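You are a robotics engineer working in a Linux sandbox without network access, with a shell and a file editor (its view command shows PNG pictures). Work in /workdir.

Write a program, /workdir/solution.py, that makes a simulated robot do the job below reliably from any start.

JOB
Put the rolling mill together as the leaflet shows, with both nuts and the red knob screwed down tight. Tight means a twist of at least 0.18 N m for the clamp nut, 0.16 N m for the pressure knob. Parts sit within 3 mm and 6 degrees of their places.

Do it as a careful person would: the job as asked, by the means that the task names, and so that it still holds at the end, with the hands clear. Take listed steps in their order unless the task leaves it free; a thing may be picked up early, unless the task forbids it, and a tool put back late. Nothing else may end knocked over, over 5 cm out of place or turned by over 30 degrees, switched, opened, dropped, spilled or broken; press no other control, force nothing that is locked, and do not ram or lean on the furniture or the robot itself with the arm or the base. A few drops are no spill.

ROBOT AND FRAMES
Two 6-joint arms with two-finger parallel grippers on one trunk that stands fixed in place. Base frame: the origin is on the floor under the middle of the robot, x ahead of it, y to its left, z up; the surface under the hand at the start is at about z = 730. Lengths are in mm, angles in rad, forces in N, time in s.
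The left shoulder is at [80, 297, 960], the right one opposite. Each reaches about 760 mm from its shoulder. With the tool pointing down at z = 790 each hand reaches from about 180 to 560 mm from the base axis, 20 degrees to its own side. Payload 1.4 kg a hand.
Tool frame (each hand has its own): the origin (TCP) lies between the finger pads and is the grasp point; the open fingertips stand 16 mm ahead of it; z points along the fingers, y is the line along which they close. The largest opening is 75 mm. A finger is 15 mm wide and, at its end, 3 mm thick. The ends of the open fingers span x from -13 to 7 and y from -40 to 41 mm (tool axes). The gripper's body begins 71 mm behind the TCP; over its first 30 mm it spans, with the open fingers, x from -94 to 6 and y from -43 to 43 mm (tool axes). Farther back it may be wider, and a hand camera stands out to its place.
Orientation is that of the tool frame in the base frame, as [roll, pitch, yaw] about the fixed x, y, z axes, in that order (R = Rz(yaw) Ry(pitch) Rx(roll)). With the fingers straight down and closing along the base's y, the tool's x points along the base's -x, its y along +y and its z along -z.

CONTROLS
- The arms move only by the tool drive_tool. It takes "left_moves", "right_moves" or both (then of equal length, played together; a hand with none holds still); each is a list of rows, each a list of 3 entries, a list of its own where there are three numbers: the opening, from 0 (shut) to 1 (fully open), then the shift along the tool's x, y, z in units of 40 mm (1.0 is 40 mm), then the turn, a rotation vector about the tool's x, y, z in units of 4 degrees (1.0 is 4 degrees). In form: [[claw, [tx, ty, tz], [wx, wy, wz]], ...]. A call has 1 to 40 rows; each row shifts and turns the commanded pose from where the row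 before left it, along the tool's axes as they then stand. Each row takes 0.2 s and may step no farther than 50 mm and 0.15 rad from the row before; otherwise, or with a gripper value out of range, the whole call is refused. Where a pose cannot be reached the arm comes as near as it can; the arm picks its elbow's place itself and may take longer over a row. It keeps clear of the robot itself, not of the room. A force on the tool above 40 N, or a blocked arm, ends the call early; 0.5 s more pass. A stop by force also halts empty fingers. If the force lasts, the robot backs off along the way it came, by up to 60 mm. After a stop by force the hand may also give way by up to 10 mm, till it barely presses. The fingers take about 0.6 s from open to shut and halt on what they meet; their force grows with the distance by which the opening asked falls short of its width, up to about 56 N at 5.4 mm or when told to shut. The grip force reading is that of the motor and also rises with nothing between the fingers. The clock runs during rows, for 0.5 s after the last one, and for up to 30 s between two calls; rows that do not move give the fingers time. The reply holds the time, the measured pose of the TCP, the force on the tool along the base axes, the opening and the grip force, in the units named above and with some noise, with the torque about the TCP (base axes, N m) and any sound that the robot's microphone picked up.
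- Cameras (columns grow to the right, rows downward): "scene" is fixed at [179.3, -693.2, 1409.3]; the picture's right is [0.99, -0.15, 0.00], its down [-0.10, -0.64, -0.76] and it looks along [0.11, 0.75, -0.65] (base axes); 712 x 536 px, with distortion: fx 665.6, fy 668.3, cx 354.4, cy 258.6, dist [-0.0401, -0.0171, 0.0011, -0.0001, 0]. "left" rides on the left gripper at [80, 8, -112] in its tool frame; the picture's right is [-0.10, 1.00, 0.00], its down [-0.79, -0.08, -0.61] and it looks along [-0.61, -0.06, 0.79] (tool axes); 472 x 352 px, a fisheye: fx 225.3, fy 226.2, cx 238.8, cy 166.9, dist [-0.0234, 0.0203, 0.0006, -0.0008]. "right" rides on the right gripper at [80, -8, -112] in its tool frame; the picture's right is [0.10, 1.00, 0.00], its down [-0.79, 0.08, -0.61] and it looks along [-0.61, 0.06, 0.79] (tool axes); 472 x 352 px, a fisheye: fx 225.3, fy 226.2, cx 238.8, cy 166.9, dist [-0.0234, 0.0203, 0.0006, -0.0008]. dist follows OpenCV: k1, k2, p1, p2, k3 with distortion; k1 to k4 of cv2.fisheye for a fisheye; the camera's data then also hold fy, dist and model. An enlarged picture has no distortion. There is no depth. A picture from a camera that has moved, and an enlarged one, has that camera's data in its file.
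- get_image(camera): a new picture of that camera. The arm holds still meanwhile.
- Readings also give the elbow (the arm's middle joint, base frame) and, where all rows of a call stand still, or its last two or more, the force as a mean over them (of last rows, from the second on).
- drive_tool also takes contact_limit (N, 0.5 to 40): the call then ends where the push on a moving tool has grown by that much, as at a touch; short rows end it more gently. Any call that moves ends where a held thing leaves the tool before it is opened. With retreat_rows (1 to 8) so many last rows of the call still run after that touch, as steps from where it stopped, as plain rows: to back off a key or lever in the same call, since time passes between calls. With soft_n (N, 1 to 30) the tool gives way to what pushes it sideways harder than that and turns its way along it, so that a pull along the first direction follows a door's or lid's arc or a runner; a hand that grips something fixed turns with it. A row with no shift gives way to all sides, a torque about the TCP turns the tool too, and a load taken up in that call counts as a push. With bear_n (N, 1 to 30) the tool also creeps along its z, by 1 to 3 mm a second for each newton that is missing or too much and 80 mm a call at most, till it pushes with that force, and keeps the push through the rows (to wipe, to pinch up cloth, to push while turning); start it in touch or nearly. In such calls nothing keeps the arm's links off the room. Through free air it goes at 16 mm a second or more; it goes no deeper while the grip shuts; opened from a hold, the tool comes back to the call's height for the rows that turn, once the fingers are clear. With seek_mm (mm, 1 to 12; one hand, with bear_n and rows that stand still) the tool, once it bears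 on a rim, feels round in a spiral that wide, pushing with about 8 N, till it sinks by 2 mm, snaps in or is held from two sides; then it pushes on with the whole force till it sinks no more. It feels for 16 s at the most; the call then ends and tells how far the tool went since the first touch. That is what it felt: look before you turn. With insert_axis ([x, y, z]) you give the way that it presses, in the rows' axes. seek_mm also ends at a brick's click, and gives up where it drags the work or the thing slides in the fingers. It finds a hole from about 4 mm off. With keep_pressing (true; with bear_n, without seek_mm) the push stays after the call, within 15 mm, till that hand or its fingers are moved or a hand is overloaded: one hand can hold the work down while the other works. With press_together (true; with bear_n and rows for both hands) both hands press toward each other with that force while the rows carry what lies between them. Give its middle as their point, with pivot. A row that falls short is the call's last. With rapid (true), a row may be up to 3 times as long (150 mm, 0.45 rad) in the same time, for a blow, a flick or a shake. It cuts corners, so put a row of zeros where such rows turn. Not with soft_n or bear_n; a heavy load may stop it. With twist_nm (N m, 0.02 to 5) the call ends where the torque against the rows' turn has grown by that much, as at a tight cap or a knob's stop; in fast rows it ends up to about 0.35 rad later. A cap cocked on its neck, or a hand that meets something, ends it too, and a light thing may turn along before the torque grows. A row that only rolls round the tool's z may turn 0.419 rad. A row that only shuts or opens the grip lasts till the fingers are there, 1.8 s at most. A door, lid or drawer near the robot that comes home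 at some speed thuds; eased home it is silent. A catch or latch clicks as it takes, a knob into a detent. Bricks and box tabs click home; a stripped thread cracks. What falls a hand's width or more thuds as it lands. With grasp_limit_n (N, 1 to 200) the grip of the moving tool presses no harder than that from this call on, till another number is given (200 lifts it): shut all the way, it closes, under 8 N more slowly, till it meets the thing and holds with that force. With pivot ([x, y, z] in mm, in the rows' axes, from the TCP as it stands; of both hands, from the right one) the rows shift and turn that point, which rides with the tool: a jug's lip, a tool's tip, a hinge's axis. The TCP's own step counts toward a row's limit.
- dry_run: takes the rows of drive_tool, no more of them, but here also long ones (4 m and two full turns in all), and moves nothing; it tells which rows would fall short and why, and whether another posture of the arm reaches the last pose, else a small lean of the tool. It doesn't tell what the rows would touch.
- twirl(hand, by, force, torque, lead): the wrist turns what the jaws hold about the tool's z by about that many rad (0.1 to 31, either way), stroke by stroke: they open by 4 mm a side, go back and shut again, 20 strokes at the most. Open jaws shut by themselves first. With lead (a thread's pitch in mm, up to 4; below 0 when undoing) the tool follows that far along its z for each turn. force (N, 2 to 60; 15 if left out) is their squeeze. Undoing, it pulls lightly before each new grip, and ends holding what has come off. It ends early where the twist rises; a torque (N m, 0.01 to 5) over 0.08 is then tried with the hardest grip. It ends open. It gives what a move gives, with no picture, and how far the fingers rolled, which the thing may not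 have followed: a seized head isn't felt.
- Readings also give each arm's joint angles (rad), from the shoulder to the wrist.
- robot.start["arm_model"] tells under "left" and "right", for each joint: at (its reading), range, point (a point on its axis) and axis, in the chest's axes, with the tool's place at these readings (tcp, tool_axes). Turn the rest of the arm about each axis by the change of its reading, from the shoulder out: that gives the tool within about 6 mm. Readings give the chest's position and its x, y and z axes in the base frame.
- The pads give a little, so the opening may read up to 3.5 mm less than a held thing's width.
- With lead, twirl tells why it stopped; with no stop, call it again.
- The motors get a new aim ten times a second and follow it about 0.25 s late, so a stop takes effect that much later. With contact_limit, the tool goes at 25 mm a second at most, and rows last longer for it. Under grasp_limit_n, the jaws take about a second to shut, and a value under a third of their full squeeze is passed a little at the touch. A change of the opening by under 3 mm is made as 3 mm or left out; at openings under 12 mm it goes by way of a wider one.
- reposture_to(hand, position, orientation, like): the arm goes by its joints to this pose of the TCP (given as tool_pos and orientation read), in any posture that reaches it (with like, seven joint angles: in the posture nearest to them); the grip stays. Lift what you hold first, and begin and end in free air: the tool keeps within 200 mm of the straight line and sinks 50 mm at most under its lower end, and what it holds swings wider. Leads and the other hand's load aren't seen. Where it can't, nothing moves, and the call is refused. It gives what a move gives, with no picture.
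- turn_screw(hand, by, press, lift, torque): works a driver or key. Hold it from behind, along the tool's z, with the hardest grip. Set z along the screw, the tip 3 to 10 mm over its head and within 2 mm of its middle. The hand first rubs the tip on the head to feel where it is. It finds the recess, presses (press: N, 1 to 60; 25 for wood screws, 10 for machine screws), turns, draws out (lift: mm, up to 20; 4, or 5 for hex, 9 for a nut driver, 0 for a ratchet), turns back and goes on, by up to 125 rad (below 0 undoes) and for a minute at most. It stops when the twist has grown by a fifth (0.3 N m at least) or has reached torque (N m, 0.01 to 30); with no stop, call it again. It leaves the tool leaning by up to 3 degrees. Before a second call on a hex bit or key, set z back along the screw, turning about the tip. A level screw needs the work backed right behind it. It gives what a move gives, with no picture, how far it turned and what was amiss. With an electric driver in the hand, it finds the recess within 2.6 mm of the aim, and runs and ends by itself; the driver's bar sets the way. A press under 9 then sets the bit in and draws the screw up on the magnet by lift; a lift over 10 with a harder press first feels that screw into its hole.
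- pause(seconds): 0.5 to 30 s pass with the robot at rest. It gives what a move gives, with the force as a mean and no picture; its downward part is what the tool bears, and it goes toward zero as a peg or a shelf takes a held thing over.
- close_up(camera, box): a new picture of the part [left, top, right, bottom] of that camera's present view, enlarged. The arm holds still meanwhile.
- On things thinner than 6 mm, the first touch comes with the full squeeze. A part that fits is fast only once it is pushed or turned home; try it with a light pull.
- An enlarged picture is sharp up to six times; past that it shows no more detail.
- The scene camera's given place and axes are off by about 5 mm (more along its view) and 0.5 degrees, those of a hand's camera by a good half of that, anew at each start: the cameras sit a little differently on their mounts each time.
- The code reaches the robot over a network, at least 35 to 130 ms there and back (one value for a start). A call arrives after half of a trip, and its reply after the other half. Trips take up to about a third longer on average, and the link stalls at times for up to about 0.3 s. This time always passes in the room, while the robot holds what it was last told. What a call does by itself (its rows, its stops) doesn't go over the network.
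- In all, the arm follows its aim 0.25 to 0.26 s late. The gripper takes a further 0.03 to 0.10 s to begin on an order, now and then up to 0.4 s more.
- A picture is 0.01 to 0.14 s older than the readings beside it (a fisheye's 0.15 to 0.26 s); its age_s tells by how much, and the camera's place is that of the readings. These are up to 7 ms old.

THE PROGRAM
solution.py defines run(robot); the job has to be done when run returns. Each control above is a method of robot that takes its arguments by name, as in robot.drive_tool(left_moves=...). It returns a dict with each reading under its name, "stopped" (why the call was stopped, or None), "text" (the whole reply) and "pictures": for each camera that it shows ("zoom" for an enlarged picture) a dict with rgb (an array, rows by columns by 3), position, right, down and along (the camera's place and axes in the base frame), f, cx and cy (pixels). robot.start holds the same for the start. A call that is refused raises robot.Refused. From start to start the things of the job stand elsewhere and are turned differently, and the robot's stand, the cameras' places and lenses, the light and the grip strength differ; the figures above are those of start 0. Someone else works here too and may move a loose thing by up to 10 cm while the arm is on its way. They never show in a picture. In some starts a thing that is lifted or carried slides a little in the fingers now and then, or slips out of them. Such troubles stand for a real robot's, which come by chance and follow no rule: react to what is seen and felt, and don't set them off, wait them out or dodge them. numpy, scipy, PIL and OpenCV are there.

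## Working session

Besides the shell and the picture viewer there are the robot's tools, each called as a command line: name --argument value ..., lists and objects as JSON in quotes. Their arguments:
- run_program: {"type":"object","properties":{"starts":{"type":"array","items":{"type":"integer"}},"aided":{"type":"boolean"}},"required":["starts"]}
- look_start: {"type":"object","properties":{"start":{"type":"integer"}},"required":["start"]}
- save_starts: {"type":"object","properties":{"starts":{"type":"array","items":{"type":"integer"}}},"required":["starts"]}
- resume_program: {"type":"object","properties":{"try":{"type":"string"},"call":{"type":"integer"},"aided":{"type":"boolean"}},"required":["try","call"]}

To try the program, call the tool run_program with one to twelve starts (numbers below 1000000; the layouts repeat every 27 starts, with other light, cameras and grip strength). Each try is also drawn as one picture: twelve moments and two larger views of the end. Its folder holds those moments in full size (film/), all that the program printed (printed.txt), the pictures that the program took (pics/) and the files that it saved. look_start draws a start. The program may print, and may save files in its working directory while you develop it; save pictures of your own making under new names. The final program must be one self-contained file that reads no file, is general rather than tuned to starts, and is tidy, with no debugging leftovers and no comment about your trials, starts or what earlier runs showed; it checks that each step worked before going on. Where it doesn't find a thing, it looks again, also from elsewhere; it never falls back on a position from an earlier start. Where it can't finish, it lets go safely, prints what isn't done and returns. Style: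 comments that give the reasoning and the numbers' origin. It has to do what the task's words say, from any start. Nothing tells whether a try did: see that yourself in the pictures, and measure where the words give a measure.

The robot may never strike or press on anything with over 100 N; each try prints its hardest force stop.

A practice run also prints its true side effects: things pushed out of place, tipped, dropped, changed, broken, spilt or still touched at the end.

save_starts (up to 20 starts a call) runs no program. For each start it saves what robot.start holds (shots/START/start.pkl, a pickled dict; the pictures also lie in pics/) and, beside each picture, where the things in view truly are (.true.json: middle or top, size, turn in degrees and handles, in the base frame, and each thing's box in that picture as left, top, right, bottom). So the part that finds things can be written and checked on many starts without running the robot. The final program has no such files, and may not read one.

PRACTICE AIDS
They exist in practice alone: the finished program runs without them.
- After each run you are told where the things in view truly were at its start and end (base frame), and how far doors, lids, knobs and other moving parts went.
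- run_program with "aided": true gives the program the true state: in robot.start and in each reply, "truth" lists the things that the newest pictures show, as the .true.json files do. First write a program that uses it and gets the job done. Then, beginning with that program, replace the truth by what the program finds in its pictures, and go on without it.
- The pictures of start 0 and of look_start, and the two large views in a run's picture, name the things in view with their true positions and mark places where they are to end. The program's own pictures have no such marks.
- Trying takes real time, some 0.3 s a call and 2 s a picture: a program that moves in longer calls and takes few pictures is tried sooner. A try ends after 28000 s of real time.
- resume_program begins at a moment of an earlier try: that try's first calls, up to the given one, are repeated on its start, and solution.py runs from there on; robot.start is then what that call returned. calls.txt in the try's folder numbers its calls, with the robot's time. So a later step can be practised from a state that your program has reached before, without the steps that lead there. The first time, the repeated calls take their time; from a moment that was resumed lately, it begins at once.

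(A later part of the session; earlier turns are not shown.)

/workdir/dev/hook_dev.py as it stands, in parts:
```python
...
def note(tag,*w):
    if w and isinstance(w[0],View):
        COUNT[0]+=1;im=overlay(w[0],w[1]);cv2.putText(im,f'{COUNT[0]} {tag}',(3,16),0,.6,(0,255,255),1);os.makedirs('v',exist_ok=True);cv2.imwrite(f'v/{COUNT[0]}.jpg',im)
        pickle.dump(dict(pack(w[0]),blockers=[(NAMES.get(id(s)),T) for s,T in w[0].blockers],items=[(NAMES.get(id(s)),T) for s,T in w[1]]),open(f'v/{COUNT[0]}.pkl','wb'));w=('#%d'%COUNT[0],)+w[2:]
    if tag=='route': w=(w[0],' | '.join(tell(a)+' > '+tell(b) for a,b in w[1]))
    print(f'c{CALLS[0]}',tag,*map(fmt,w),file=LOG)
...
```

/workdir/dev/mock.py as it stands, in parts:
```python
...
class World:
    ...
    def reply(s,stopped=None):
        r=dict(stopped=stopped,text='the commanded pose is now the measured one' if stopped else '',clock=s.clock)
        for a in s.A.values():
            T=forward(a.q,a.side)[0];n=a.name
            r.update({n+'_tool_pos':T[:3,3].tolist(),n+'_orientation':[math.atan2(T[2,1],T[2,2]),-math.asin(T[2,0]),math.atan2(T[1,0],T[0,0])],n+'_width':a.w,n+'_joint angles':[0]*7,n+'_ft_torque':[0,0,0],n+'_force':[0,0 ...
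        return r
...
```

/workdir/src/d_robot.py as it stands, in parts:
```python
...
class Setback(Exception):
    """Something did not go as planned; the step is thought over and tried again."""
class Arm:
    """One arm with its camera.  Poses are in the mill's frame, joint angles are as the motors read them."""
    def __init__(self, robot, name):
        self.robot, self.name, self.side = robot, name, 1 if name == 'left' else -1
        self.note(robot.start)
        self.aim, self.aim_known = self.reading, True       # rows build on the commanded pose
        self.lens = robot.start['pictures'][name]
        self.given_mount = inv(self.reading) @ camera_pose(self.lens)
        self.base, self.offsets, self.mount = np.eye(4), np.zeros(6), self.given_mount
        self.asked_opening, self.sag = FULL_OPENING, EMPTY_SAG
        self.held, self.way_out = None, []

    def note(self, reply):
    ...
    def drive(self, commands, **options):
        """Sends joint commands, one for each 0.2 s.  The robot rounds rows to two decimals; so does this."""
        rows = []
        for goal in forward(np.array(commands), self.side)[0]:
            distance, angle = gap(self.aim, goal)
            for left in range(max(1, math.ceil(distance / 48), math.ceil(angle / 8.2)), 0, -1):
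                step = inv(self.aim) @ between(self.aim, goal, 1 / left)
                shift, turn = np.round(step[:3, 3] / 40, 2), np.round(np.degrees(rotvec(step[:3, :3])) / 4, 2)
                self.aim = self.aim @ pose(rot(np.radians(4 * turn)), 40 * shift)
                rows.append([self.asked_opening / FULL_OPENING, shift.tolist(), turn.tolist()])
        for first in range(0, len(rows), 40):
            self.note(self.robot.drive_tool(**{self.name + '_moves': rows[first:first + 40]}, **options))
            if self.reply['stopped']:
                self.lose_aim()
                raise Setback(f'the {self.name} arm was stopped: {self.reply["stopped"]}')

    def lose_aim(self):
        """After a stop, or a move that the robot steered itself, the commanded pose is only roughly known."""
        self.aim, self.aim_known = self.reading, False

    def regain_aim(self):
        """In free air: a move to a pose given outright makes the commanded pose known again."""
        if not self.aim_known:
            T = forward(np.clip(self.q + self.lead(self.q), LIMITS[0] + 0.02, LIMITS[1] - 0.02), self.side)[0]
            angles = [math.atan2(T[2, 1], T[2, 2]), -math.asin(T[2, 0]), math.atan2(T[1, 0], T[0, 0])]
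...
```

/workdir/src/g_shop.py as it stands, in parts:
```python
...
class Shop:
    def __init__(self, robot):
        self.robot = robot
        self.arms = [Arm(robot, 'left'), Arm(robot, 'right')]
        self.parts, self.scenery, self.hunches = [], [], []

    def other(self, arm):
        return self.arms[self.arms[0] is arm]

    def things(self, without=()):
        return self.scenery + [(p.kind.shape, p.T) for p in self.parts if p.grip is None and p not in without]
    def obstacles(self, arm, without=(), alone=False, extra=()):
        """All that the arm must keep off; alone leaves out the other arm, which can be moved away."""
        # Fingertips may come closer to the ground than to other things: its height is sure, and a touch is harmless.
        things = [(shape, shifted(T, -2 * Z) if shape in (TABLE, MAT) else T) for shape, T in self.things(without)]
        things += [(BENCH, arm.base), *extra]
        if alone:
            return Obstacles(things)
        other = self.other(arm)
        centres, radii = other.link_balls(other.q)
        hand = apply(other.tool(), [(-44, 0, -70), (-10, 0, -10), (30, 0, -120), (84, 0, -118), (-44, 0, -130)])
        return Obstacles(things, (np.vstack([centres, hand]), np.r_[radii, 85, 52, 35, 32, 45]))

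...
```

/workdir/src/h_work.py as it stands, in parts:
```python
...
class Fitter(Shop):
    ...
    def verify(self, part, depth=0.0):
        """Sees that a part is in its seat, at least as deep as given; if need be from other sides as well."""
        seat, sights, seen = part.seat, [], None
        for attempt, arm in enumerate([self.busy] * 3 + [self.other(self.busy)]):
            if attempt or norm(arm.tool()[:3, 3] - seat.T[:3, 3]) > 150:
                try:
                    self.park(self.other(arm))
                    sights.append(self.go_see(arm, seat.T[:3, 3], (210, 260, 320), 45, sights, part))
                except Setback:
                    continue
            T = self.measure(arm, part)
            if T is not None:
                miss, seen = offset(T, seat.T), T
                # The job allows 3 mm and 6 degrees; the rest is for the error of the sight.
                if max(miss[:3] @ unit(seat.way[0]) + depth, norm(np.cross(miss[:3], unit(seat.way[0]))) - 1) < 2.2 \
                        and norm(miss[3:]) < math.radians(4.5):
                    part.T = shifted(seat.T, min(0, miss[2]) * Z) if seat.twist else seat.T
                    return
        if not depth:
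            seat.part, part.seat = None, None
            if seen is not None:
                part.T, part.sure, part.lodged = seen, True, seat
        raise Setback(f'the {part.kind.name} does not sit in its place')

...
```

```bash
cd /workdir && cat dev/lg.sh dev/hook_dev.py; ls runs | tail -8; ls runs/025_start5 | head -40; grep -n "SETBACK\|STEP" runs/025_start5/log.txt | cut -c1-160 | tail -40
```

```text
#!/bin/sh
# lg.sh RUN FROM TO [grep -v pattern]: log between call numbers
awk -v a=$2 -v b=$3 '{n=substr($1,2)+0} n>=a && n<=b' /workdir/runs/$1/log.txt | grep -v "${4:-SAG}" | sed 's/array//g; s/  */ /g; s/\[ /[/g; s/ \]/]/g' | cut -c1-${W:-170} | uniq
import pickle,traceback,sys,time,os,json
np.set_printoptions(precision=1,suppress=True,linewidth=200)
CFG=__CFG__;CFG.update(CFG.get(os.getcwd().split('start')[-1],{}))
WALL_T={};CLOCK=[0];LOG=open('log.txt','w',buffering=1);COUNT=[0];SHOP=[None];CALLS=[0];T0=time.time()
def pack(v): return dict(png=cv2.imencode('.png',v.rgb)[1],T=v.T,f=v.f,centre=v.centre,blockers=[T for _,T in v.blockers[:3]],arm='')
def tell(m): return 'hand' if m is None else '%s tilt%.0f x%s w%.0f+%.0f s%d @%s'%(m.arm.name[0],np.degrees(np.arccos(-m.tool[2,2])),np.round(m.tool[:3,0],1),m.width,m.opening-m.width,m.slide,m.tool[:3,3].round())
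def overlay(view,items):
    im=view.rgb[:,:,::-1].copy()
    for sh,T in items:
        for (u,v) in view.edges(sh,T,3000)[2]: cv2.circle(im,(int(u*16),int(v*16)),9,(255,0,255),-1,cv2.LINE_AA,4)
    return im
def fmt(w):
    if isinstance(w,np.ndarray) and w.shape==(6,) and abs(w[3:]).max()<.7: return str(w*[1,1,1,57.3,57.3,57.3])
    if isinstance(w,(float,np.floating)): return '%.2f'%w
    if isinstance(w,tuple): return ' '.join(map(fmt,w))
    return str(w)
def note(tag,*w):
    if w and isinstance(w[0],View):
        COUNT[0]+=1;im=overlay(w[0],w[1]);cv2.putText(im,f'{COUNT[0]} {tag}',(3,16),0,.6,(0,255,255),1);os.makedirs('v',exist_ok=True);cv2.imwrite(f'v/{COUNT[0]}.jpg',im)
        pickle.dump(dict(pack(w[0]),blockers=[(NAMES.get(id(s)),T) for s,T in w[0].blockers],items=[(NAMES.get(id(s)),T) for s,T in w[1]]),open(f'v/{COUNT[0]}.pkl','wb'));w=('#%d'%COUNT[0],)+w[2:]
    if tag=='route': w=(w[0],' | '.join(tell(a)+' > '+tell(b) for a,b in w[1]))
    print(f'c{CALLS[0]}',tag,*map(fmt,w),file=LOG)
NAMES={id(k.shape):k.name for k in KIT};NAMES.update({id(FRAME):'FRAME',id(GRIPPER_BODY):'body',id(FINGERS[-1]):'f-1',id(FINGERS[1]):'f1',id(LEAFLET):'LEAFLET',id(FIXTURES):'FIXTURES'})
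class Counted:
    def __init__(s,r): s.r=r;s.start=r.start;s.Refused=r.Refused;s.last=r.start
    def __getattr__(s,n):
        f=getattr(s.r,n)
        def g(**k):
            CALLS[0]+=1;t=time.time();x=f(**k);s.last=x;WALL_T[n]=WALL_T.get(n,0)+time.time()-t
            if 'clock' in x: CLOCK[0]=x['clock']
            if n=='close_up' and CFG.get('truth') and 'truth' in x and sys._getframe(3).f_code.co_name=='watch' and sys._getframe(5).f_code.co_name=='screw':
                tr=[(t['name'][-4:],t['centre'],t['yaw'],t['tilt']) for t in x['truth'] if t['centre'][2]>870 and t['name'][-3:] in('nut','nob')]
                if tr: note('TRUTH',tr)
            if x.get('stopped') or n in('twirl','reposture_to'): note('REPLY',n,x.get('stopped'),[l for l in x['text'].split('\n') if 'sound' in l.lower() or 'heard' in l.lower()])
            elif 'sound' in x['text'].lower() or 'microphone' in x['text'].lower(): note('SOUND',[l for l in x['text'].split('\n') if 'sound' in l.lower() or 'microphone' in l.lower()])
            return x
        return g
class Dev(Fitter):
    def inspect(s,spot,radius,suspect=None):
        views,found=super().inspect(spot,radius,suspect)
        for v in views: note('inspect',v,[(p.kind.shape,p.T) for p in found])
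        note('found',spot.round(),radius,[(p.kind.name,p.T[:3,3].round(),p.T[2,:3].round(2)) for p in found],'%.0f'%(time.time()-T0));return views,found
    def verify(s,part,depth=0.0):
        super().verify(part,depth);sights=[]
        for _ in range(CFG.get('extra_views',0)):
            with contextlib.suppress(Setback): sights.append(s.go_see(s.busy,part.T[:3,3],(210,260,320),40,sights,part));s.measure(s.busy,part)
    def survey(s,*a):
        views=super().survey(*a)
        pickle.dump(dict(views=[pack(v) for v in views],bases=[a.base for a in s.arms],cal=[(a.offsets,a.mount) for a in s.arms]),open('survey.pkl','wb'))
        note('survey',len(s.parts),'missing',[k.name for k in dict.fromkeys(KIT) if sum(p.kind is k for p in s.parts)<KIT.count(k)],len(s.hunches),'%.0f'%(time.time()-T0))
def save(shop,k):
    A=[{n:v for n,v in a.__dict__.items() if n not in('robot','reply','lens','held')} for a in shop.arms]
    pickle.dump(dict(arms=A,leaflet=shop.scenery[-1][1],hunches=shop.hunches,step=k,parts=[(p.kind.name,p.T,p.sure,None if p.seat is None else SEATS.index(p.seat)) for p in shop.parts]),open(f'state{k}.pkl','wb'))
    note('STEP',k,SEATS[k].kind.name if k<16 else 'end','real %.0f cpu %.0f sim %.0f'%(time.time()-T0,time.process_time(),CLOCK[0]),{n:round(v) for n,v in WALL_T.items()})
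def load(robot,path):
    S=pickle.load(open(path,'rb'));pics=pickle.load(open('/workdir/shots/0/start.pkl','rb'))['pictures']
    lens=path.rsplit('/',1)[0]+'/lens.pkl';robot.start=dict(robot.start,pictures=pickle.load(open(lens,'rb')))
    shop=Dev(robot)
    for a,d in zip(shop.arms,S['arms']): a.__dict__.update(d)
    shop.scenery=[(TABLE,HERE),(MAT,HERE),(WALL,HERE),(FRAME,HERE),(LEAFLET,S['leaflet'])];shop.hunches=S['hunches'];K={k.name:k for k in KIT}
    for n,T,sure,k in S['parts']:
        p=Part(K[n],T,sure);shop.parts.append(p)
        if k is not None: p.seat=SEATS[k];SEATS[k].part=p
    return shop,S['step']
SEATS=leaflet_steps()
def run(robot):
  try:
    robot=Counted(robot)
    if robot.start['clock']>0:
        import glob
        def off(f):
            A=pickle.load(open(f,'rb'))['arms'];return sum(norm(a['reading'][:3,3]-robot.start[a['name']+'_tool_pos']) for a in A)
        f=min(sorted(glob.glob('/workdir/runs/*_start'+os.getcwd().split('start')[-1]+'/state*.pkl')) or glob.glob('/workdir/runs/*/state*.pkl'),key=off);note('resumed',f,off(f));shop,first=load(robot,f)
    else:
        shop=Dev(robot);first=0;shop.get_bearings();shop.survey();save(shop,-1);shop.make_room(SEATS)
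    pickle.dump(robot.start['pictures'],open('lens.pkl','wb'))
    if CFG.get('script'):
        exec(open(CFG['script']).read(),globals())
    for k in range(first,CFG.get('last',16)):
        if k in CFG.get('skip',[]): continue
        save(shop,k)
        if not shop.install(SEATS[k]):
            print('FAILED',k)
            if any(a.held for a in shop.arms) or k<7 or CFG.get('strict'): break
    else:
        save(shop,k+1)
        if k==15: print('final',[shop.install(s) for s in SEATS[9:12] if s.part])
    shop.clear_hands();note('FINISHED',CLOCK[0],time.time()-T0)
  except Exception: traceback.print_exc(file=sys.stdout)
024_start0
024_start21
024_start3
024_start5
025_start12
025_start14
025_start5
025_start7
calls.txt
film
film.png
lens.pkl
log.txt
pics
printed.txt
solution.py
state-1.pkl
state0.pkl
state1.pkl
state10.pkl
state11.pkl
state12.pkl
state13.pkl
state14.pkl
state15.pkl
state16.pkl
state2.pkl
state3.pkl
state4.pkl
state5.pkl
state6.pkl
state7.pkl
state8.pkl
state9.pkl
survey.pkl
v
18:c86 STEP -1 pressure knob real 285 cpu 56 sim 214 {'drive_tool': 145, 'close_up': 31}
41:c113 STEP 0 short bearing block real 414 cpu 69 sim 317 {'drive_tool': 243, 'close_up': 39}
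133:c204 STEP 1 short bearing block real 824 cpu 81 sim 538 {'drive_tool': 600, 'close_up': 79}
139:c210 SETBACK the short bearing block is not where it was
205:c274 STEP 2 plain roller real 1061 cpu 93 sim 707 {'drive_tool': 797, 'close_up': 107}
243:c315 STEP 3 tall bearing block real 1236 cpu 108 sim 807 {'drive_tool': 941, 'close_up': 122}
271:c349 STEP 4 tall bearing block real 1364 cpu 125 sim 893 {'drive_tool': 1037, 'close_up': 134}
306:c388 STEP 5 dimpled roller real 1509 cpu 137 sim 982 {'drive_tool': 1153, 'close_up': 152}
310:c392 SETBACK no way to take the dimpled roller was found
347:c430 STEP 6 pressure yoke real 1650 cpu 163 sim 1087 {'drive_tool': 1249, 'close_up': 168}
382:c468 STEP 7 steel gear real 1777 cpu 177 sim 1180 {'drive_tool': 1351, 'close_up': 180}
439:c536 SETBACK the steel gear does not sit in its place
469:c569 STEP 8 steel gear real 2098 cpu 220 sim 1411 {'drive_tool': 1596, 'close_up': 212}
498:c601 STEP 9 gear guard real 2178 cpu 229 sim 1473 {'drive_tool': 1658, 'close_up': 223}
566:c674 STEP 10 hand wheel real 2432 cpu 247 sim 1636 {'drive_tool': 1869, 'close_up': 246}
607:c714 STEP 11 feed rest real 2544 cpu 252 sim 1718 {'drive_tool': 1961, 'close_up': 262}
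640:c748 STEP 12 bridge plate real 2650 cpu 258 sim 1786 {'drive_tool': 2047, 'close_up': 276}
671:c782 STEP 13 clamp nut real 2741 cpu 263 sim 1853 {'drive_tool': 2122, 'close_up': 287}
798:c941 STEP 14 clamp nut real 3457 cpu 274 sim 2190 {'drive_tool': 2794, 'close_up': 321}
989:c1143 STEP 15 pressure knob real 4526 cpu 292 sim 2661 {'drive_tool': 3786, 'close_up': 376, 'reposture_to': 1}
1006:c1159 SETBACK the hand did not get round the pressure knob
1062:c1222 SETBACK the hand did not get round the pressure knob
1092:c1250 SETBACK the hand did not get round the pressure knob
1149:c1304 SETBACK the hand did not get round the pressure knob
1200:c1351 SETBACK the hand did not get round the pressure knob
1251:c1398 SETBACK the hand did not get round the pressure knob
1281:c1425 SETBACK the hand did not get round the pressure knob
1326:c1465 SETBACK the hand did not get round the pressure knob
1327:c1465 STEP 16 end real 5873 cpu 379 sim 3430 {'drive_tool': 4912, 'close_up': 476, 'reposture_to': 1}
```

```bash
cd /workdir && dev/lg.sh 025_start5 1143 1255 xxx | cut -c1-150
```

```text
c1143 fit #460 0.91 194.83 [-0.2 -0.4 -0.3 0. 0.5 0.]
c1143 measure 0.91 194.83 [0.2 -0.1 -5.2 0.1 0. 0.] 0.67
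c1143 STEP 15 pressure knob real 4526 cpu 292 sim 2661 {'drive_tool': 3786, 'close_up': 376, 'reposture_to': 1}
c1144 REPLY reposture_to None []
c1149 inspect #461
c1149 inspect #462
c1149 found [92. -116. 13.] 48.77 [('pressure knob', ([92., -115., 13.]), ([-0.9, -0.3, 0.3]))] 4539
c1149 route pressure knob r tilt33 x[-0.7 -0.5 -0.5] w36+22 s0 @[103. -107. 25.] > r tilt33 x[-0.1 -0.8 -0.5] w36+22 s0 @[-109. 134. 25.]
c1151 fit #463 0.81 392.64 [1. -1.9 0.1 -0.3 0.6 -0.2]
c1153 fit #464 0.83 390.35 [-0.3 0.3 0.2 -0.1 0.1 0.2]
c1153 near [0.1 2.7 3.6]
c1155 fit #465 0.85 411.73 [-0.2 -1. 0.1 0. -0. -0.1]
c1155 near [4. 3.6 1.6]
c1156 SAG right None [309.0, 1097.0, 1083.0, 441.0, 62.0, 245.0] [8.6, -22.8, 42.1, -20.6, 0.3, -4.8]
c1157 fit #466 0.84 410.76 [0.5 -0.5 0.6 0.1 -0.1 -0.]
c1157 near [3.6 5.6 2.1]
c1158 SAG right None [308.0, 1096.0, 1084.0, 440.0, 63.0, 246.0] [11.7, -32.8, 33.2, -19.4, 0.7, -4.7]
c1159 fit #467 0.85 409.33 [-0.4 1.2 0.1 -0. 0. 0.1]
c1159 near [3. 4.1 4.1]
c1159 SETBACK the hand did not get round the pressure knob
c1160 route pressure knob r tilt48 x[-0.6 -0.3 -0.7] w36+22 s0 @[106. -110. 25.] > r tilt48 x[-0. -0.7 -0.7] w36+22 s0 @[-109. 134. 24.]
c1162 fit #468 0.84 432.43 [-1.3 -0.3 -0.8 -0.1 -0.1 0.3]
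c1164 fit #469 0.84 428.30 [-0.3 1.5 0.2 0. -0.1 0.1]
c1164 near [4.6 0.2 2.8]
c1165 SAG right None [173.0, 872.0, 1544.0, 21.0, 441.0, 214.0] [10.9, -20.3, 29.7, -21.7, 1.9, -5.0]
c1166 fit #470 0.85 425.21 [-0.1 -1.1 0.6 0. 0. -0.1]
c1166 near [3.3 0.4 1.6]
c1168 fit #471 0.85 414.23 [0.5 0.9 -0.6 -0. 0. 0.1]
c1168 near [5.3 1.4 3.1]
c1169 SAG right None [205.0, 1017.0, 1382.0, 28.0, 419.0, 188.0] [10.6, -14.1, 28.0, -11.6, 2.4, -4.0]
c1170 fit #472 0.84 416.68 [0.1 -1. 0.5 0.1 -0.1 -0.]
c1170 near [7.3 0.4 1.6]
c1171 SAG right None [203.0, 1014.0, 1386.0, 25.0, 421.0, 189.0] [10.0, -17.2, 33.0, -13.4, -1.4, -7.7]
c1172 fit #473 0.85 410.83 [0.5 -0.6 -0.3 0. 0. -0.1]
c1172 near [2.7 0.9 0.1]
c1173 width 35.20 36
c1176 fit #474 0.83 411.46 [1.2 0.5 2. 0. -0.2 0.4]
c1179 SAG right pressure knob [824.0, 832.0, 1714.0, -154.0, 351.0, 492.0] [13.9, -16.6, 12.6, -19.2, -1.7, -6.5]
c1180 fit #475 0.84 408.94 [0. 0.1 -0.1 0. 0. -0.1]
c1180 lined up [7.4 -2.6 -1.2 0. 0.1 -0.6] [9.7 -9.5 9.4 -8.2 -1.9 -4.9]
c1181 advance 6.84 [3.8 -2.1 0.7 -0. -0.1 -0.4]
c1185 fit #476 0.85 429.41 [5.6 -4.7 1.2 0.1 -0.5 1.5]
c1185 route pressure knob l tilt29 x[-0.2 -0.9 0.5] w36+22 s0 @[-104. 133. 28.] > l tilt45 x[-0.6 0.4 -0.7] w36+16 s0 @[-7. 4. 177.]
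c1188 fit #477 0.73 409.21 [-2.6 1. -1.9 0.6 -0.1 0.]
c1190 fit #478 0.76 405.92 [-0.2 0.4 -0.1 0.1 0. -0.]
c1190 near [0.1 1.6 0.8]
c1192 fit #479 0.77 392.90 [0.7 -0.3 -0.4 -0. 0.1 -0.2]
c1192 near [0.8 2.2 0.6]
c1193 width 35.20 36
c1196 fit #480 0.74 379.55 [-0.6 0.2 0.2 0.1 0.6 -1.8]
c1198 fit #481 0.80 379.55 [-0.1 -0. 0. -0.1 0.1 -0.]
c1199 bearing #482 0.75 107.28 [1.4 -2.2 0.4 0. 0.1 -0.]
c1201 SAG left pressure knob [-615.0, 590.0, 1427.0, 409.0, 47.0, 10.0] [-2.1, -1.4, -7.1, -11.2, 2.8, 0.8]
c1202 fit #483 0.79 379.58 [-0.1 -0. -0. -0.1 0.1 -0.]
c1203 bearing #484 0.64 209.81 [-0.4 -0.2 0.2 -0.1 0.1 0.]
c1203 lined up [0.4 0.6 1.5 0. -0.1 -0.] [-0.7 -0.3 -3.7 -0.7 0.8 0.2]
c1204 advance 11.52 [-0. 0.3 1.5 0.1 0.1 -0.1]
c1205 fit #485 0.80 358.45 [0.1 -0. -0. -0. 0. 0.]
c1206 bearing #486 0.70 208.71 [-0.6 0.1 -0.8 -0.2 -0.1 0.4]
c1206 end [1.3 -0.5 2.1 0.4 0.2 -0.4]
c1210 bearing #487 0.68 215.93 [-0.5 0.9 1.8 0. -0.1 0.]
c1211 fit #488 0.76 366.75 [0.7 -1. -2.3 -0.1 -0.4 0.]
c1211 measure 0.76 366.75 [-0.2 -0.5 -1.8 -0.1 -0.4 0.] 1.14
c1211 arc right 136 45.00
c1214 fit #489 0.69 376.45 [0.9 0.7 0.4 0.4 -0.4 0.]
c1216 fit #490 0.79 387.43 [0.3 -0.4 1. 0.1 -0.3 -0.]
c1216 near [1.5 2.6 4.9]
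c1218 fit #491 0.79 367.96 [-0.4 0.1 -0.8 -0.3 0.1 -0.]
c1218 near [0.9 3.7 2.9]
c1219 SAG right None [563.0, 498.0, 1604.0, 284.0, 10.0, 7.0] [11.0, -15.3, 9.7, -1.5, -0.5, -5.9]
c1220 fit #492 0.80 368.34 [0.5 -0.8 0.5 0.1 -0. 0.]
c1220 near [0. 4.8 4.]
c1221 SAG right None [560.0, 497.0, 1605.0, 283.0, 14.0, 8.0] [12.2, -23.1, 9.8, -2.9, -0.8, -5.3]
c1222 fit #493 0.80 369.73 [-0.4 1.2 0.4 0. 0.1 0.]
c1222 near [3.4 3.4 3.7]
c1222 SETBACK the hand did not get round the pressure knob
c1224 bearing #494 0.65 171.87 [1. 1.1 0.4 0.2 0. 0.1]
c1225 fit #495 0.73 388.21 [-1.1 -0.3 -0.5 -0.3 -0.2 -0.]
c1225 measure 0.73 388.21 [-0.3 0.4 -0.8 0.2 -0.7 0.] 0.04
c1225 arc right 136 45.00
c1227 fit #496 0.76 386.48 [0.9 0.6 -0.8 0.2 -0.4 0.]
c1229 fit #497 0.78 388.21 [-0. 0.3 1.1 0.2 -0.2 0.]
c1229 near [1.3 1. 1.2]
c1231 fit #498 0.78 370.26 [-0.3 -0.2 -0.6 -0.1 0.1 -0.]
c1231 near [2.9 0.9 1.8]
c1232 SAG right None [564.0, 498.0, 1605.0, 283.0, 9.0, 6.0] [11.9, -18.2, 17.0, -6.9, -0.2, -4.3]
c1233 fit #499 0.77 371.94 [0.5 -0.6 0.7 0.1 -0.1 0.]
c1233 near [3. 0.2 1.]
c1234 SAG right None [562.0, 495.0, 1607.0, 281.0, 11.0, 7.0] [11.6, -18.1, 8.0, -4.1, -0.4, -5.7]
c1235 fit #500 0.79 370.32 [0. -0.5 -0.2 -0. 0. 0.]
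c1235 near [0.8 0.3 0.]
c1237 fit #501 0.77 362.85 [0. -1.2 -0.3 0.5 0.2 0.]
c1237 near [3.7 3.5 2.7]
c1238 SAG right None [387.0, 907.0, 842.0, 1158.0, 770.0, 1189.0] [8.9, -30.5, 42.6, -21.2, 8.8, -6.2]
c1239 fit #502 0.78 360.62 [0.7 0.7 0.7 0.1 -0.1 -0.]
c1239 near [1.6 1.4 1.2]
c1241 STROKE 0 [1.8 -0.8 155.9] False 34.20 [0.42, 0.1, 0.07] 125.91
c1244 fit #503 0.66 371.39 [0.4 -0.5 -1.1 0.4 0.3 0.]
c1244 near [1.2 7. 3.6]
c1245 SAG right None [387.0, 918.0, 823.0, 1169.0, 769.0, 1190.0] [8.2, -26.7, 40.6, -21.0, 2.7, -4.6]
c1246 fit #504 0.70 358.89 [-0.4 1.4 0.5 0.2 -0.3 -0.]
c1246 near [3.8 5.8 2.6]
c1247 SAG right None [390.0, 907.0, 841.0, 1151.0, 769.0, 1186.0] [11.0, -41.4, 37.9, -21.7, 5.2, -5.6]
c1248 fit #505 0.74 355.72 [-0.9 1.2 0.4 0.2 -0.1 -0.]
c1248 near [6.6 3.9 1.3]
c1250 SETBACK the hand did not get round the pressure knob
c1251 bearing #506 0.55 286.84 [3.4 -2.1 0.7 0. 0. -0.3]
c1252 fit #507 0.61 385.13 [-1.9 -0.6 0.1 -0.1 -0. -0.]
c1252 measure 0.61 385.13 [-0.8 -0.1 0.2 0.7 -0.1 0.] 0.84
c1252 arc right 136 45.00
c1254 fit #508 0.75 386.46 [1.6 -0.3 -2. 0.1 -0.5 0.]
```

```bash
cd /workdir && grep -n "REPLY\|arc" runs/025_start5/log.txt | cut -c1-220 | head -20; dev/lg.sh 025_start5 925 1010 xxx | grep "SAG\|REPLY\|STEP\|STROKE\|near" | cut -c1-150; grep -n "repost" runs/025_start5/calls.txt | cut -c1-400
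```

```text
701:c816 arc right 128 30.00
793:c936 REPLY drive_tool stopped in row 5 (right hand): the torque grew by the amount asked; the commanded pose is now the measured one []
799:c942 REPLY reposture_to None []
850:c996 arc left 136 30.00
984:c1138 REPLY drive_tool stopped in row 17 (left hand): the torque grew by the amount asked; the commanded pose is now the measured one []
990:c1144 REPLY reposture_to None []
1050:c1211 arc right 136 45.00
1066:c1225 arc right 136 45.00
1096:c1252 arc right 136 45.00
1153:c1306 arc right 136 45.00
1204:c1353 arc right 136 45.00
1255:c1400 arc right 136 45.00
1285:c1427 arc right 136 45.00
c927 near [1.7 1.7 2.9]
c928 SAG right None [381.0, 989.0, 736.0, 1223.0, 491.0, 1111.0] [-0.9, -2.8, 2.1, -1.7, 0.3, 1.8]
c929 near [0.3 0.9 1.]
c931 STROKE 17 [22.8 -43.5 140.2] False 22.40 [0.04, 0.17, 0.06] 118.49
c934 near [2.9 1.7 2.2]
c936 REPLY drive_tool stopped in row 5 (right hand): the torque grew by the amount asked; the commanded pose is now the measured one []
c936 STROKE 18 [23.4 -44.6 139.6] True 22.60 [0.08, 0.27, -0.33] 28.52
c941 STEP 14 clamp nut real 3457 cpu 274 sim 2190 {'drive_tool': 2794, 'close_up': 321}
c942 REPLY reposture_to None []
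c951 near [2.3 4.6 4.1]
c953 near [1.2 3. 1.3]
c954 SAG left None [-1071.0, 1168.0, 1080.0, 972.0, 525.0, -1631.0] [2.8, 3.4, -7.3, 15.1, -7.1, 16.2]
c955 near [1.2 3.1 1.3]
c965 SAG left clamp nut [-333.0, 778.0, 1200.0, 1053.0, -513.0, 1886.0] [9.5, -21.5, 32.5, -18.6, -14.8, 11.0]
c968 SAG left clamp nut [-335.0, 763.0, 1229.0, 1022.0, -513.0, 1889.0] [7.7, -33.1, 30.7, -20.5, -13.7, 14.5]
c971 SAG left clamp nut [-343.0, 764.0, 1236.0, 1009.0, -503.0, 1887.0] [6.5, -30.5, 27.6, -19.6, -7.3, 14.1]
c974 SAG left clamp nut [-352.0, 749.0, 1258.0, 986.0, -485.0, 1896.0] [7.0, -29.7, 28.5, -20.8, -4.8, 13.9]
c985 SAG left clamp nut [-338.0, 745.0, 1258.0, 993.0, -500.0, 1875.0] [7.8, -27.4, 32.5, -20.6, -12.2, 14.0]
c1000 near [5.5 1.9 3.7]
c1001 SAG left None [-558.0, 627.0, 1285.0, 775.0, 5.0, -79.0] [7.4, -4.9, 16.8, -1.0, -1.5, 11.8]
c1002 near [6.4 1.4 2.]
c1003 SAG left None [-560.0, 629.0, 1283.0, 774.0, 5.0, -77.0] [6.5, -13.4, 15.5, -4.9, -1.0, 17.4]
c1004 near [1.8 0.9 3.3]
c1006 near [0.3 1.3 0.5]
c1008 near [4.7 3.9 2.4]
c1009 SAG left None [-655.0, 912.0, 846.0, 1253.0, 495.0, 1084.0] [6.2, -18.6, 16.1, -2.1, 1.0, 16.8]
c1010 near [3.3 0.6 1.9]
942:942 2191.5 s reposture_to
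1144:1144 2662.4 s reposture_to
```

```bash
cd /workdir && for r in 024_start0 024_start21 024_start3; do echo $r; grep "REPLY\|SAG" runs/$r/log.txt | awk '/REPLY/{f=1} f' | sed 's/\[[^]]*\] \[/[/; s/the torque grew.*//' | cut -c1-110 | awk '{k=$2 $3; if(k!=p){n=0}; n++; p=k; if(n<=3)print}' | head -30; done
```

```text
024_start0
c491 REPLY drive_tool stopped in row 6 (left hand): the held thing left the tool; the commanded pose is now th
c505 SAG left None [-2.1, 2.9, -1.4, 0.5, 3.2, 1.8]
c507 SAG left None [-2.1, 2.2, -1.9, 2.6, 3.2, 0.6]
c517 SAG left pressure yoke [-2.5, -18.9, -18.3, -5.8, 2.6, 1.2]
c550 SAG right None [5.5, -33.3, 5.2, -1.0, 3.3, 0.9]
c552 SAG right None [6.2, -34.9, 6.7, -0.8, 1.8, -0.1]
c556 SAG right None [3.3, -28.8, 11.4, -4.4, 1.7, 2.2]
c625 SAG left hand wheel [0.4, -7.0, -2.3, -6.2, -2.3, -1.4]
c628 SAG left hand wheel [1.7, -6.7, -1.3, -3.5, -2.7, 1.9]
c631 SAG left hand wheel [-1.5, -10.3, -2.3, -0.6, 1.8, -0.4]
c700 SAG right None [11.4, -7.9, 3.7, -21.8, -2.0, 6.4]
c702 SAG right None [12.1, -12.5, 7.5, -34.7, 5.2, 10.3]
c712 SAG right bridge plate [9.4, -41.4, -16.4, -25.8, 9.1, 1.5]
c791 SAG left None [-2.7, -0.9, -4.7, -2.6, 2.2, 1.5]
c795 SAG left None [-1.4, 3.6, -6.1, 1.9, 5.5, 0.3]
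c848 REPLY drive_tool stopped in row 25 (left hand): 
c868 REPLY drive_tool stopped in row 3 (left hand): 
c885 SAG left None [-1.4, -6.5, 7.8, -8.0, -19.4, -64.4]
c890 REPLY drive_tool stopped in row 4 (left hand): 
c909 SAG left None [0.7, -10.3, 10.0, -22.2, 0.6, -58.8]
c912 REPLY drive_tool stopped in row 4 (left hand): 
c932 REPLY drive_tool stopped in row 4 (left hand): 
c949 SAG left None [0.6, 0.3, -4.4, 1.6, -24.2, -68.8]
c954 REPLY drive_tool stopped in row 4 (left hand): 
c974 REPLY drive_tool stopped in row 4 (left hand): 
c993 SAG left None [1.0, -12.0, 23.4, -29.4, 0.7, -79.0]
c996 REPLY drive_tool stopped in row 4 (left hand): 
c1009 SAG left None [-4.0, -48.3, 106.3, -90.7, -27.5, -80.5]
c1011 SAG left None [-4.9, -63.9, 107.9, -93.0, -34.2, -79.1]
c1015 SAG left None [-4.1, -40.6, 95.2, -78.1, -37.0, -76.6]
024_start21
c302 REPLY drive_tool stopped in row 1 (left hand): the held thing left the tool; the commanded pose is now th
c322 SAG left tall bearing block [0.6, -13.8, -6.2, 7.7, -3.4, -2.0]
c351 SAG left None [-1.8, -6.1, 4.7, -2.5, 2.4, -1.7]
c361 SAG left dimpled roller [-3.1, -22.1, -17.2, -39.1, 12.2, -7.5]
c618 SAG right None [0.9, -6.9, -1.0, -1.9, -3.6, -13.0]
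c620 SAG right None [-0.0, -10.1, -3.1, 7.3, -6.9, -12.5]
c628 SAG right feed rest [1.1, -20.1, -3.3, 3.3, -6.1, -14.3]
c650 SAG left feed rest [-2.7, -6.6, -4.0, -11.4, 5.9, -0.8]
c674 SAG right None [-2.5, -20.2, 21.9, -18.0, -0.8, -9.6]
c676 SAG right None [-2.4, -22.5, 15.0, -8.2, -0.3, -13.5]
c686 SAG right bridge plate [-3.5, -34.7, -16.7, -32.6, 5.7, -9.8]
c785 SAG left None [0.9, -8.0, 4.8, -5.2, 1.7, -0.1]
c792 SAG left None [-0.8, -0.8, -3.4, -3.4, 3.5, 1.1]
c809 SAG left None [0.3, -6.9, -6.4, -2.5, 0.3, 0.3]
c849 REPLY drive_tool stopped in row 10 (left hand): 
c868 SAG left None [-1.0, -2.5, 7.9, -15.0, 6.2, -53.5]
c871 REPLY drive_tool stopped in row 4 (left hand): 
c890 SAG left None [2.7, -21.1, 25.2, -36.0, -5.6, -66.9]
c893 REPLY drive_tool stopped in row 4 (left hand): 
c913 REPLY drive_tool stopped in row 4 (left hand): 
c932 SAG left None [-0.4, -2.2, 2.1, -5.5, 2.2, -23.9]
c935 REPLY drive_tool stopped in row 4 (left hand): 
c952 SAG left None [3.0, -9.8, 7.1, -10.0, -19.1, -33.4]
c957 REPLY drive_tool stopped in row 4 (left hand): 
c974 SAG left None [2.1, -8.8, 6.3, -5.7, -9.9, -34.6]
c978 SAG left None [1.3, -10.2, 13.6, -18.9, 3.0, -32.1]
c981 REPLY drive_tool stopped in row 4 (left hand): 
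024_start3
c789 REPLY drive_tool stopped in row 16 (left hand): 
c809 REPLY drive_tool stopped in row 3 (left hand): 
c826 SAG left None [-1.1, -2.6, 2.6, -2.2, -22.9, -63.3]
c831 REPLY drive_tool stopped in row 4 (left hand): 
c851 REPLY drive_tool stopped in row 3 (left hand): 
c868 SAG left None [0.0, -2.6, 6.7, -4.8, -22.2, -72.9]
c873 REPLY drive_tool stopped in row 4 (left hand): 
c892 SAG left None [0.9, -11.0, 2.8, -18.2, -0.1, -55.0]
c895 REPLY drive_tool stopped in row 3 (left hand): 
c912 SAG left None [-0.4, -9.8, 12.3, -9.8, -14.2, -70.6]
c917 REPLY drive_tool stopped in row 4 (left hand): 
c937 REPLY drive_tool stopped in row 3 (left hand): 
c952 SAG right None [4.7, -41.1, 66.0, -32.1, -3.1, 5.8]
c954 SAG right None [6.6, -49.6, 55.2, -29.5, -5.6, 5.4]
c962 SAG right None [7.2, -19.6, 12.7, -0.1, 4.7, 8.5]
c990 SAG left None [-9.9, -25.4, 56.2, 1.7, 2.1, -60.6]
c992 SAG left None [-10.7, -37.6, 57.9, -0.3, 2.1, -61.4]
c996 SAG left None [-11.5, -23.0, 56.3, -1.7, -0.5, -60.7]
c1548 REPLY drive_tool stopped in row 21 (left hand): 
```

```bash
cd /workdir && python - <<'E'
import re
p='src/d_robot.py';s=open(p).read()
s=s.replace('''                self.lose_aim()
                raise Setback(f'the {self.name} arm was stopped: {self.reply["stopped"]}')

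    def lose_aim(self):
        """After a stop, or a move that the robot steered itself, the commanded pose is only roughly known."""
        self.aim, self.aim_known = self.reading, False

    def regain_aim(self):
        """In free air: a move to a pose given outright makes the commanded pose known again."""
        if not self.aim_known:
''','''                # A stop sets both arms' commands to where they then were; the one that moved has gone on a little since.
                self.partner.note(self.reply)
                self.aim, self.aim_known, self.partner.aim = self.reading, False, self.partner.reading
                raise Setback(f'the {self.name} arm was stopped: {self.reply["stopped"]}')

    def regain_aim(self):
        """In free air: a move to a pose given outright makes the commanded pose known again."""
        if not self.aim_known:
            self.partner.drive([self.partner.q])            # so it is no matter whether its command is reset as well
''')
s=s.replace("self.held, self.way_out = None, []\n","self.held, self.way_out, self.partner = None, [], None\n")
open(p,'w').write(s)
p='src/g_shop.py';s=open(p).read()
s=s.replace('''        self.arms = [Arm(robot, 'left'), Arm(robot, 'right')]
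''','''        self.arms = left, right = Arm(robot, 'left'), Arm(robot, 'right')
        left.partner, right.partner = right, left
''')
s=s.replace('''    def other(self, arm):
        return self.arms[self.arms[0] is arm]

''','')
s=s.replace("self.other(arm)","arm.partner")
open(p,'w').write(s)
p='src/h_work.py';s=open(p).read()
s=s.replace("self.other(arm)","arm.partner").replace("self.other(self.busy)","self.busy.partner")
open(p,'w').write(s)
E
grep -n "other(\|lose_aim" src/*.py dev/*.py; sed -i "s/if n not in('robot','reply','lens','held')/if n not in('robot','reply','lens','held','partner')/" dev/hook_dev.py
dev/lg.sh 025_start7 70 200 "SAG\|cal" | head -70
```

```text
dev/x_twirl.py:17:        r=self.robot.twirl(hand=arm.name,by=CFG.get('by',6.3),lead=CFG.get('lead',1.0),**CFG.get('opts',{}));arm.note(r);arm.lose_aim();print(r['text'][r['text'].index('chest axes'):],file=LOG)
c93 survey 15 missing ['dimpled roller'] 113 263
c93 STEP -1 pressure knob real 263 cpu 60 sim 179 {'drive_tool': 118, 'close_up': 31}
c100 inspect #17
c100 inspect #18
c100 found [203. -89. 4.] 48.77 [] 293
c106 inspect #19
c106 inspect #20
c106 found [203. -89. 4.] 140.77 [] 307
c106 STEP 0 short bearing block real 308 cpu 67 sim 228 {'drive_tool': 149, 'close_up': 34}
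c108 inspect #21
c108 found [-51. 271. 10.] 41.58 [] 322
c108 SETBACK no camera can get a sight of the place
c108 SETBACK no free way was found
c108 FINISHED 234.20 384.25
```

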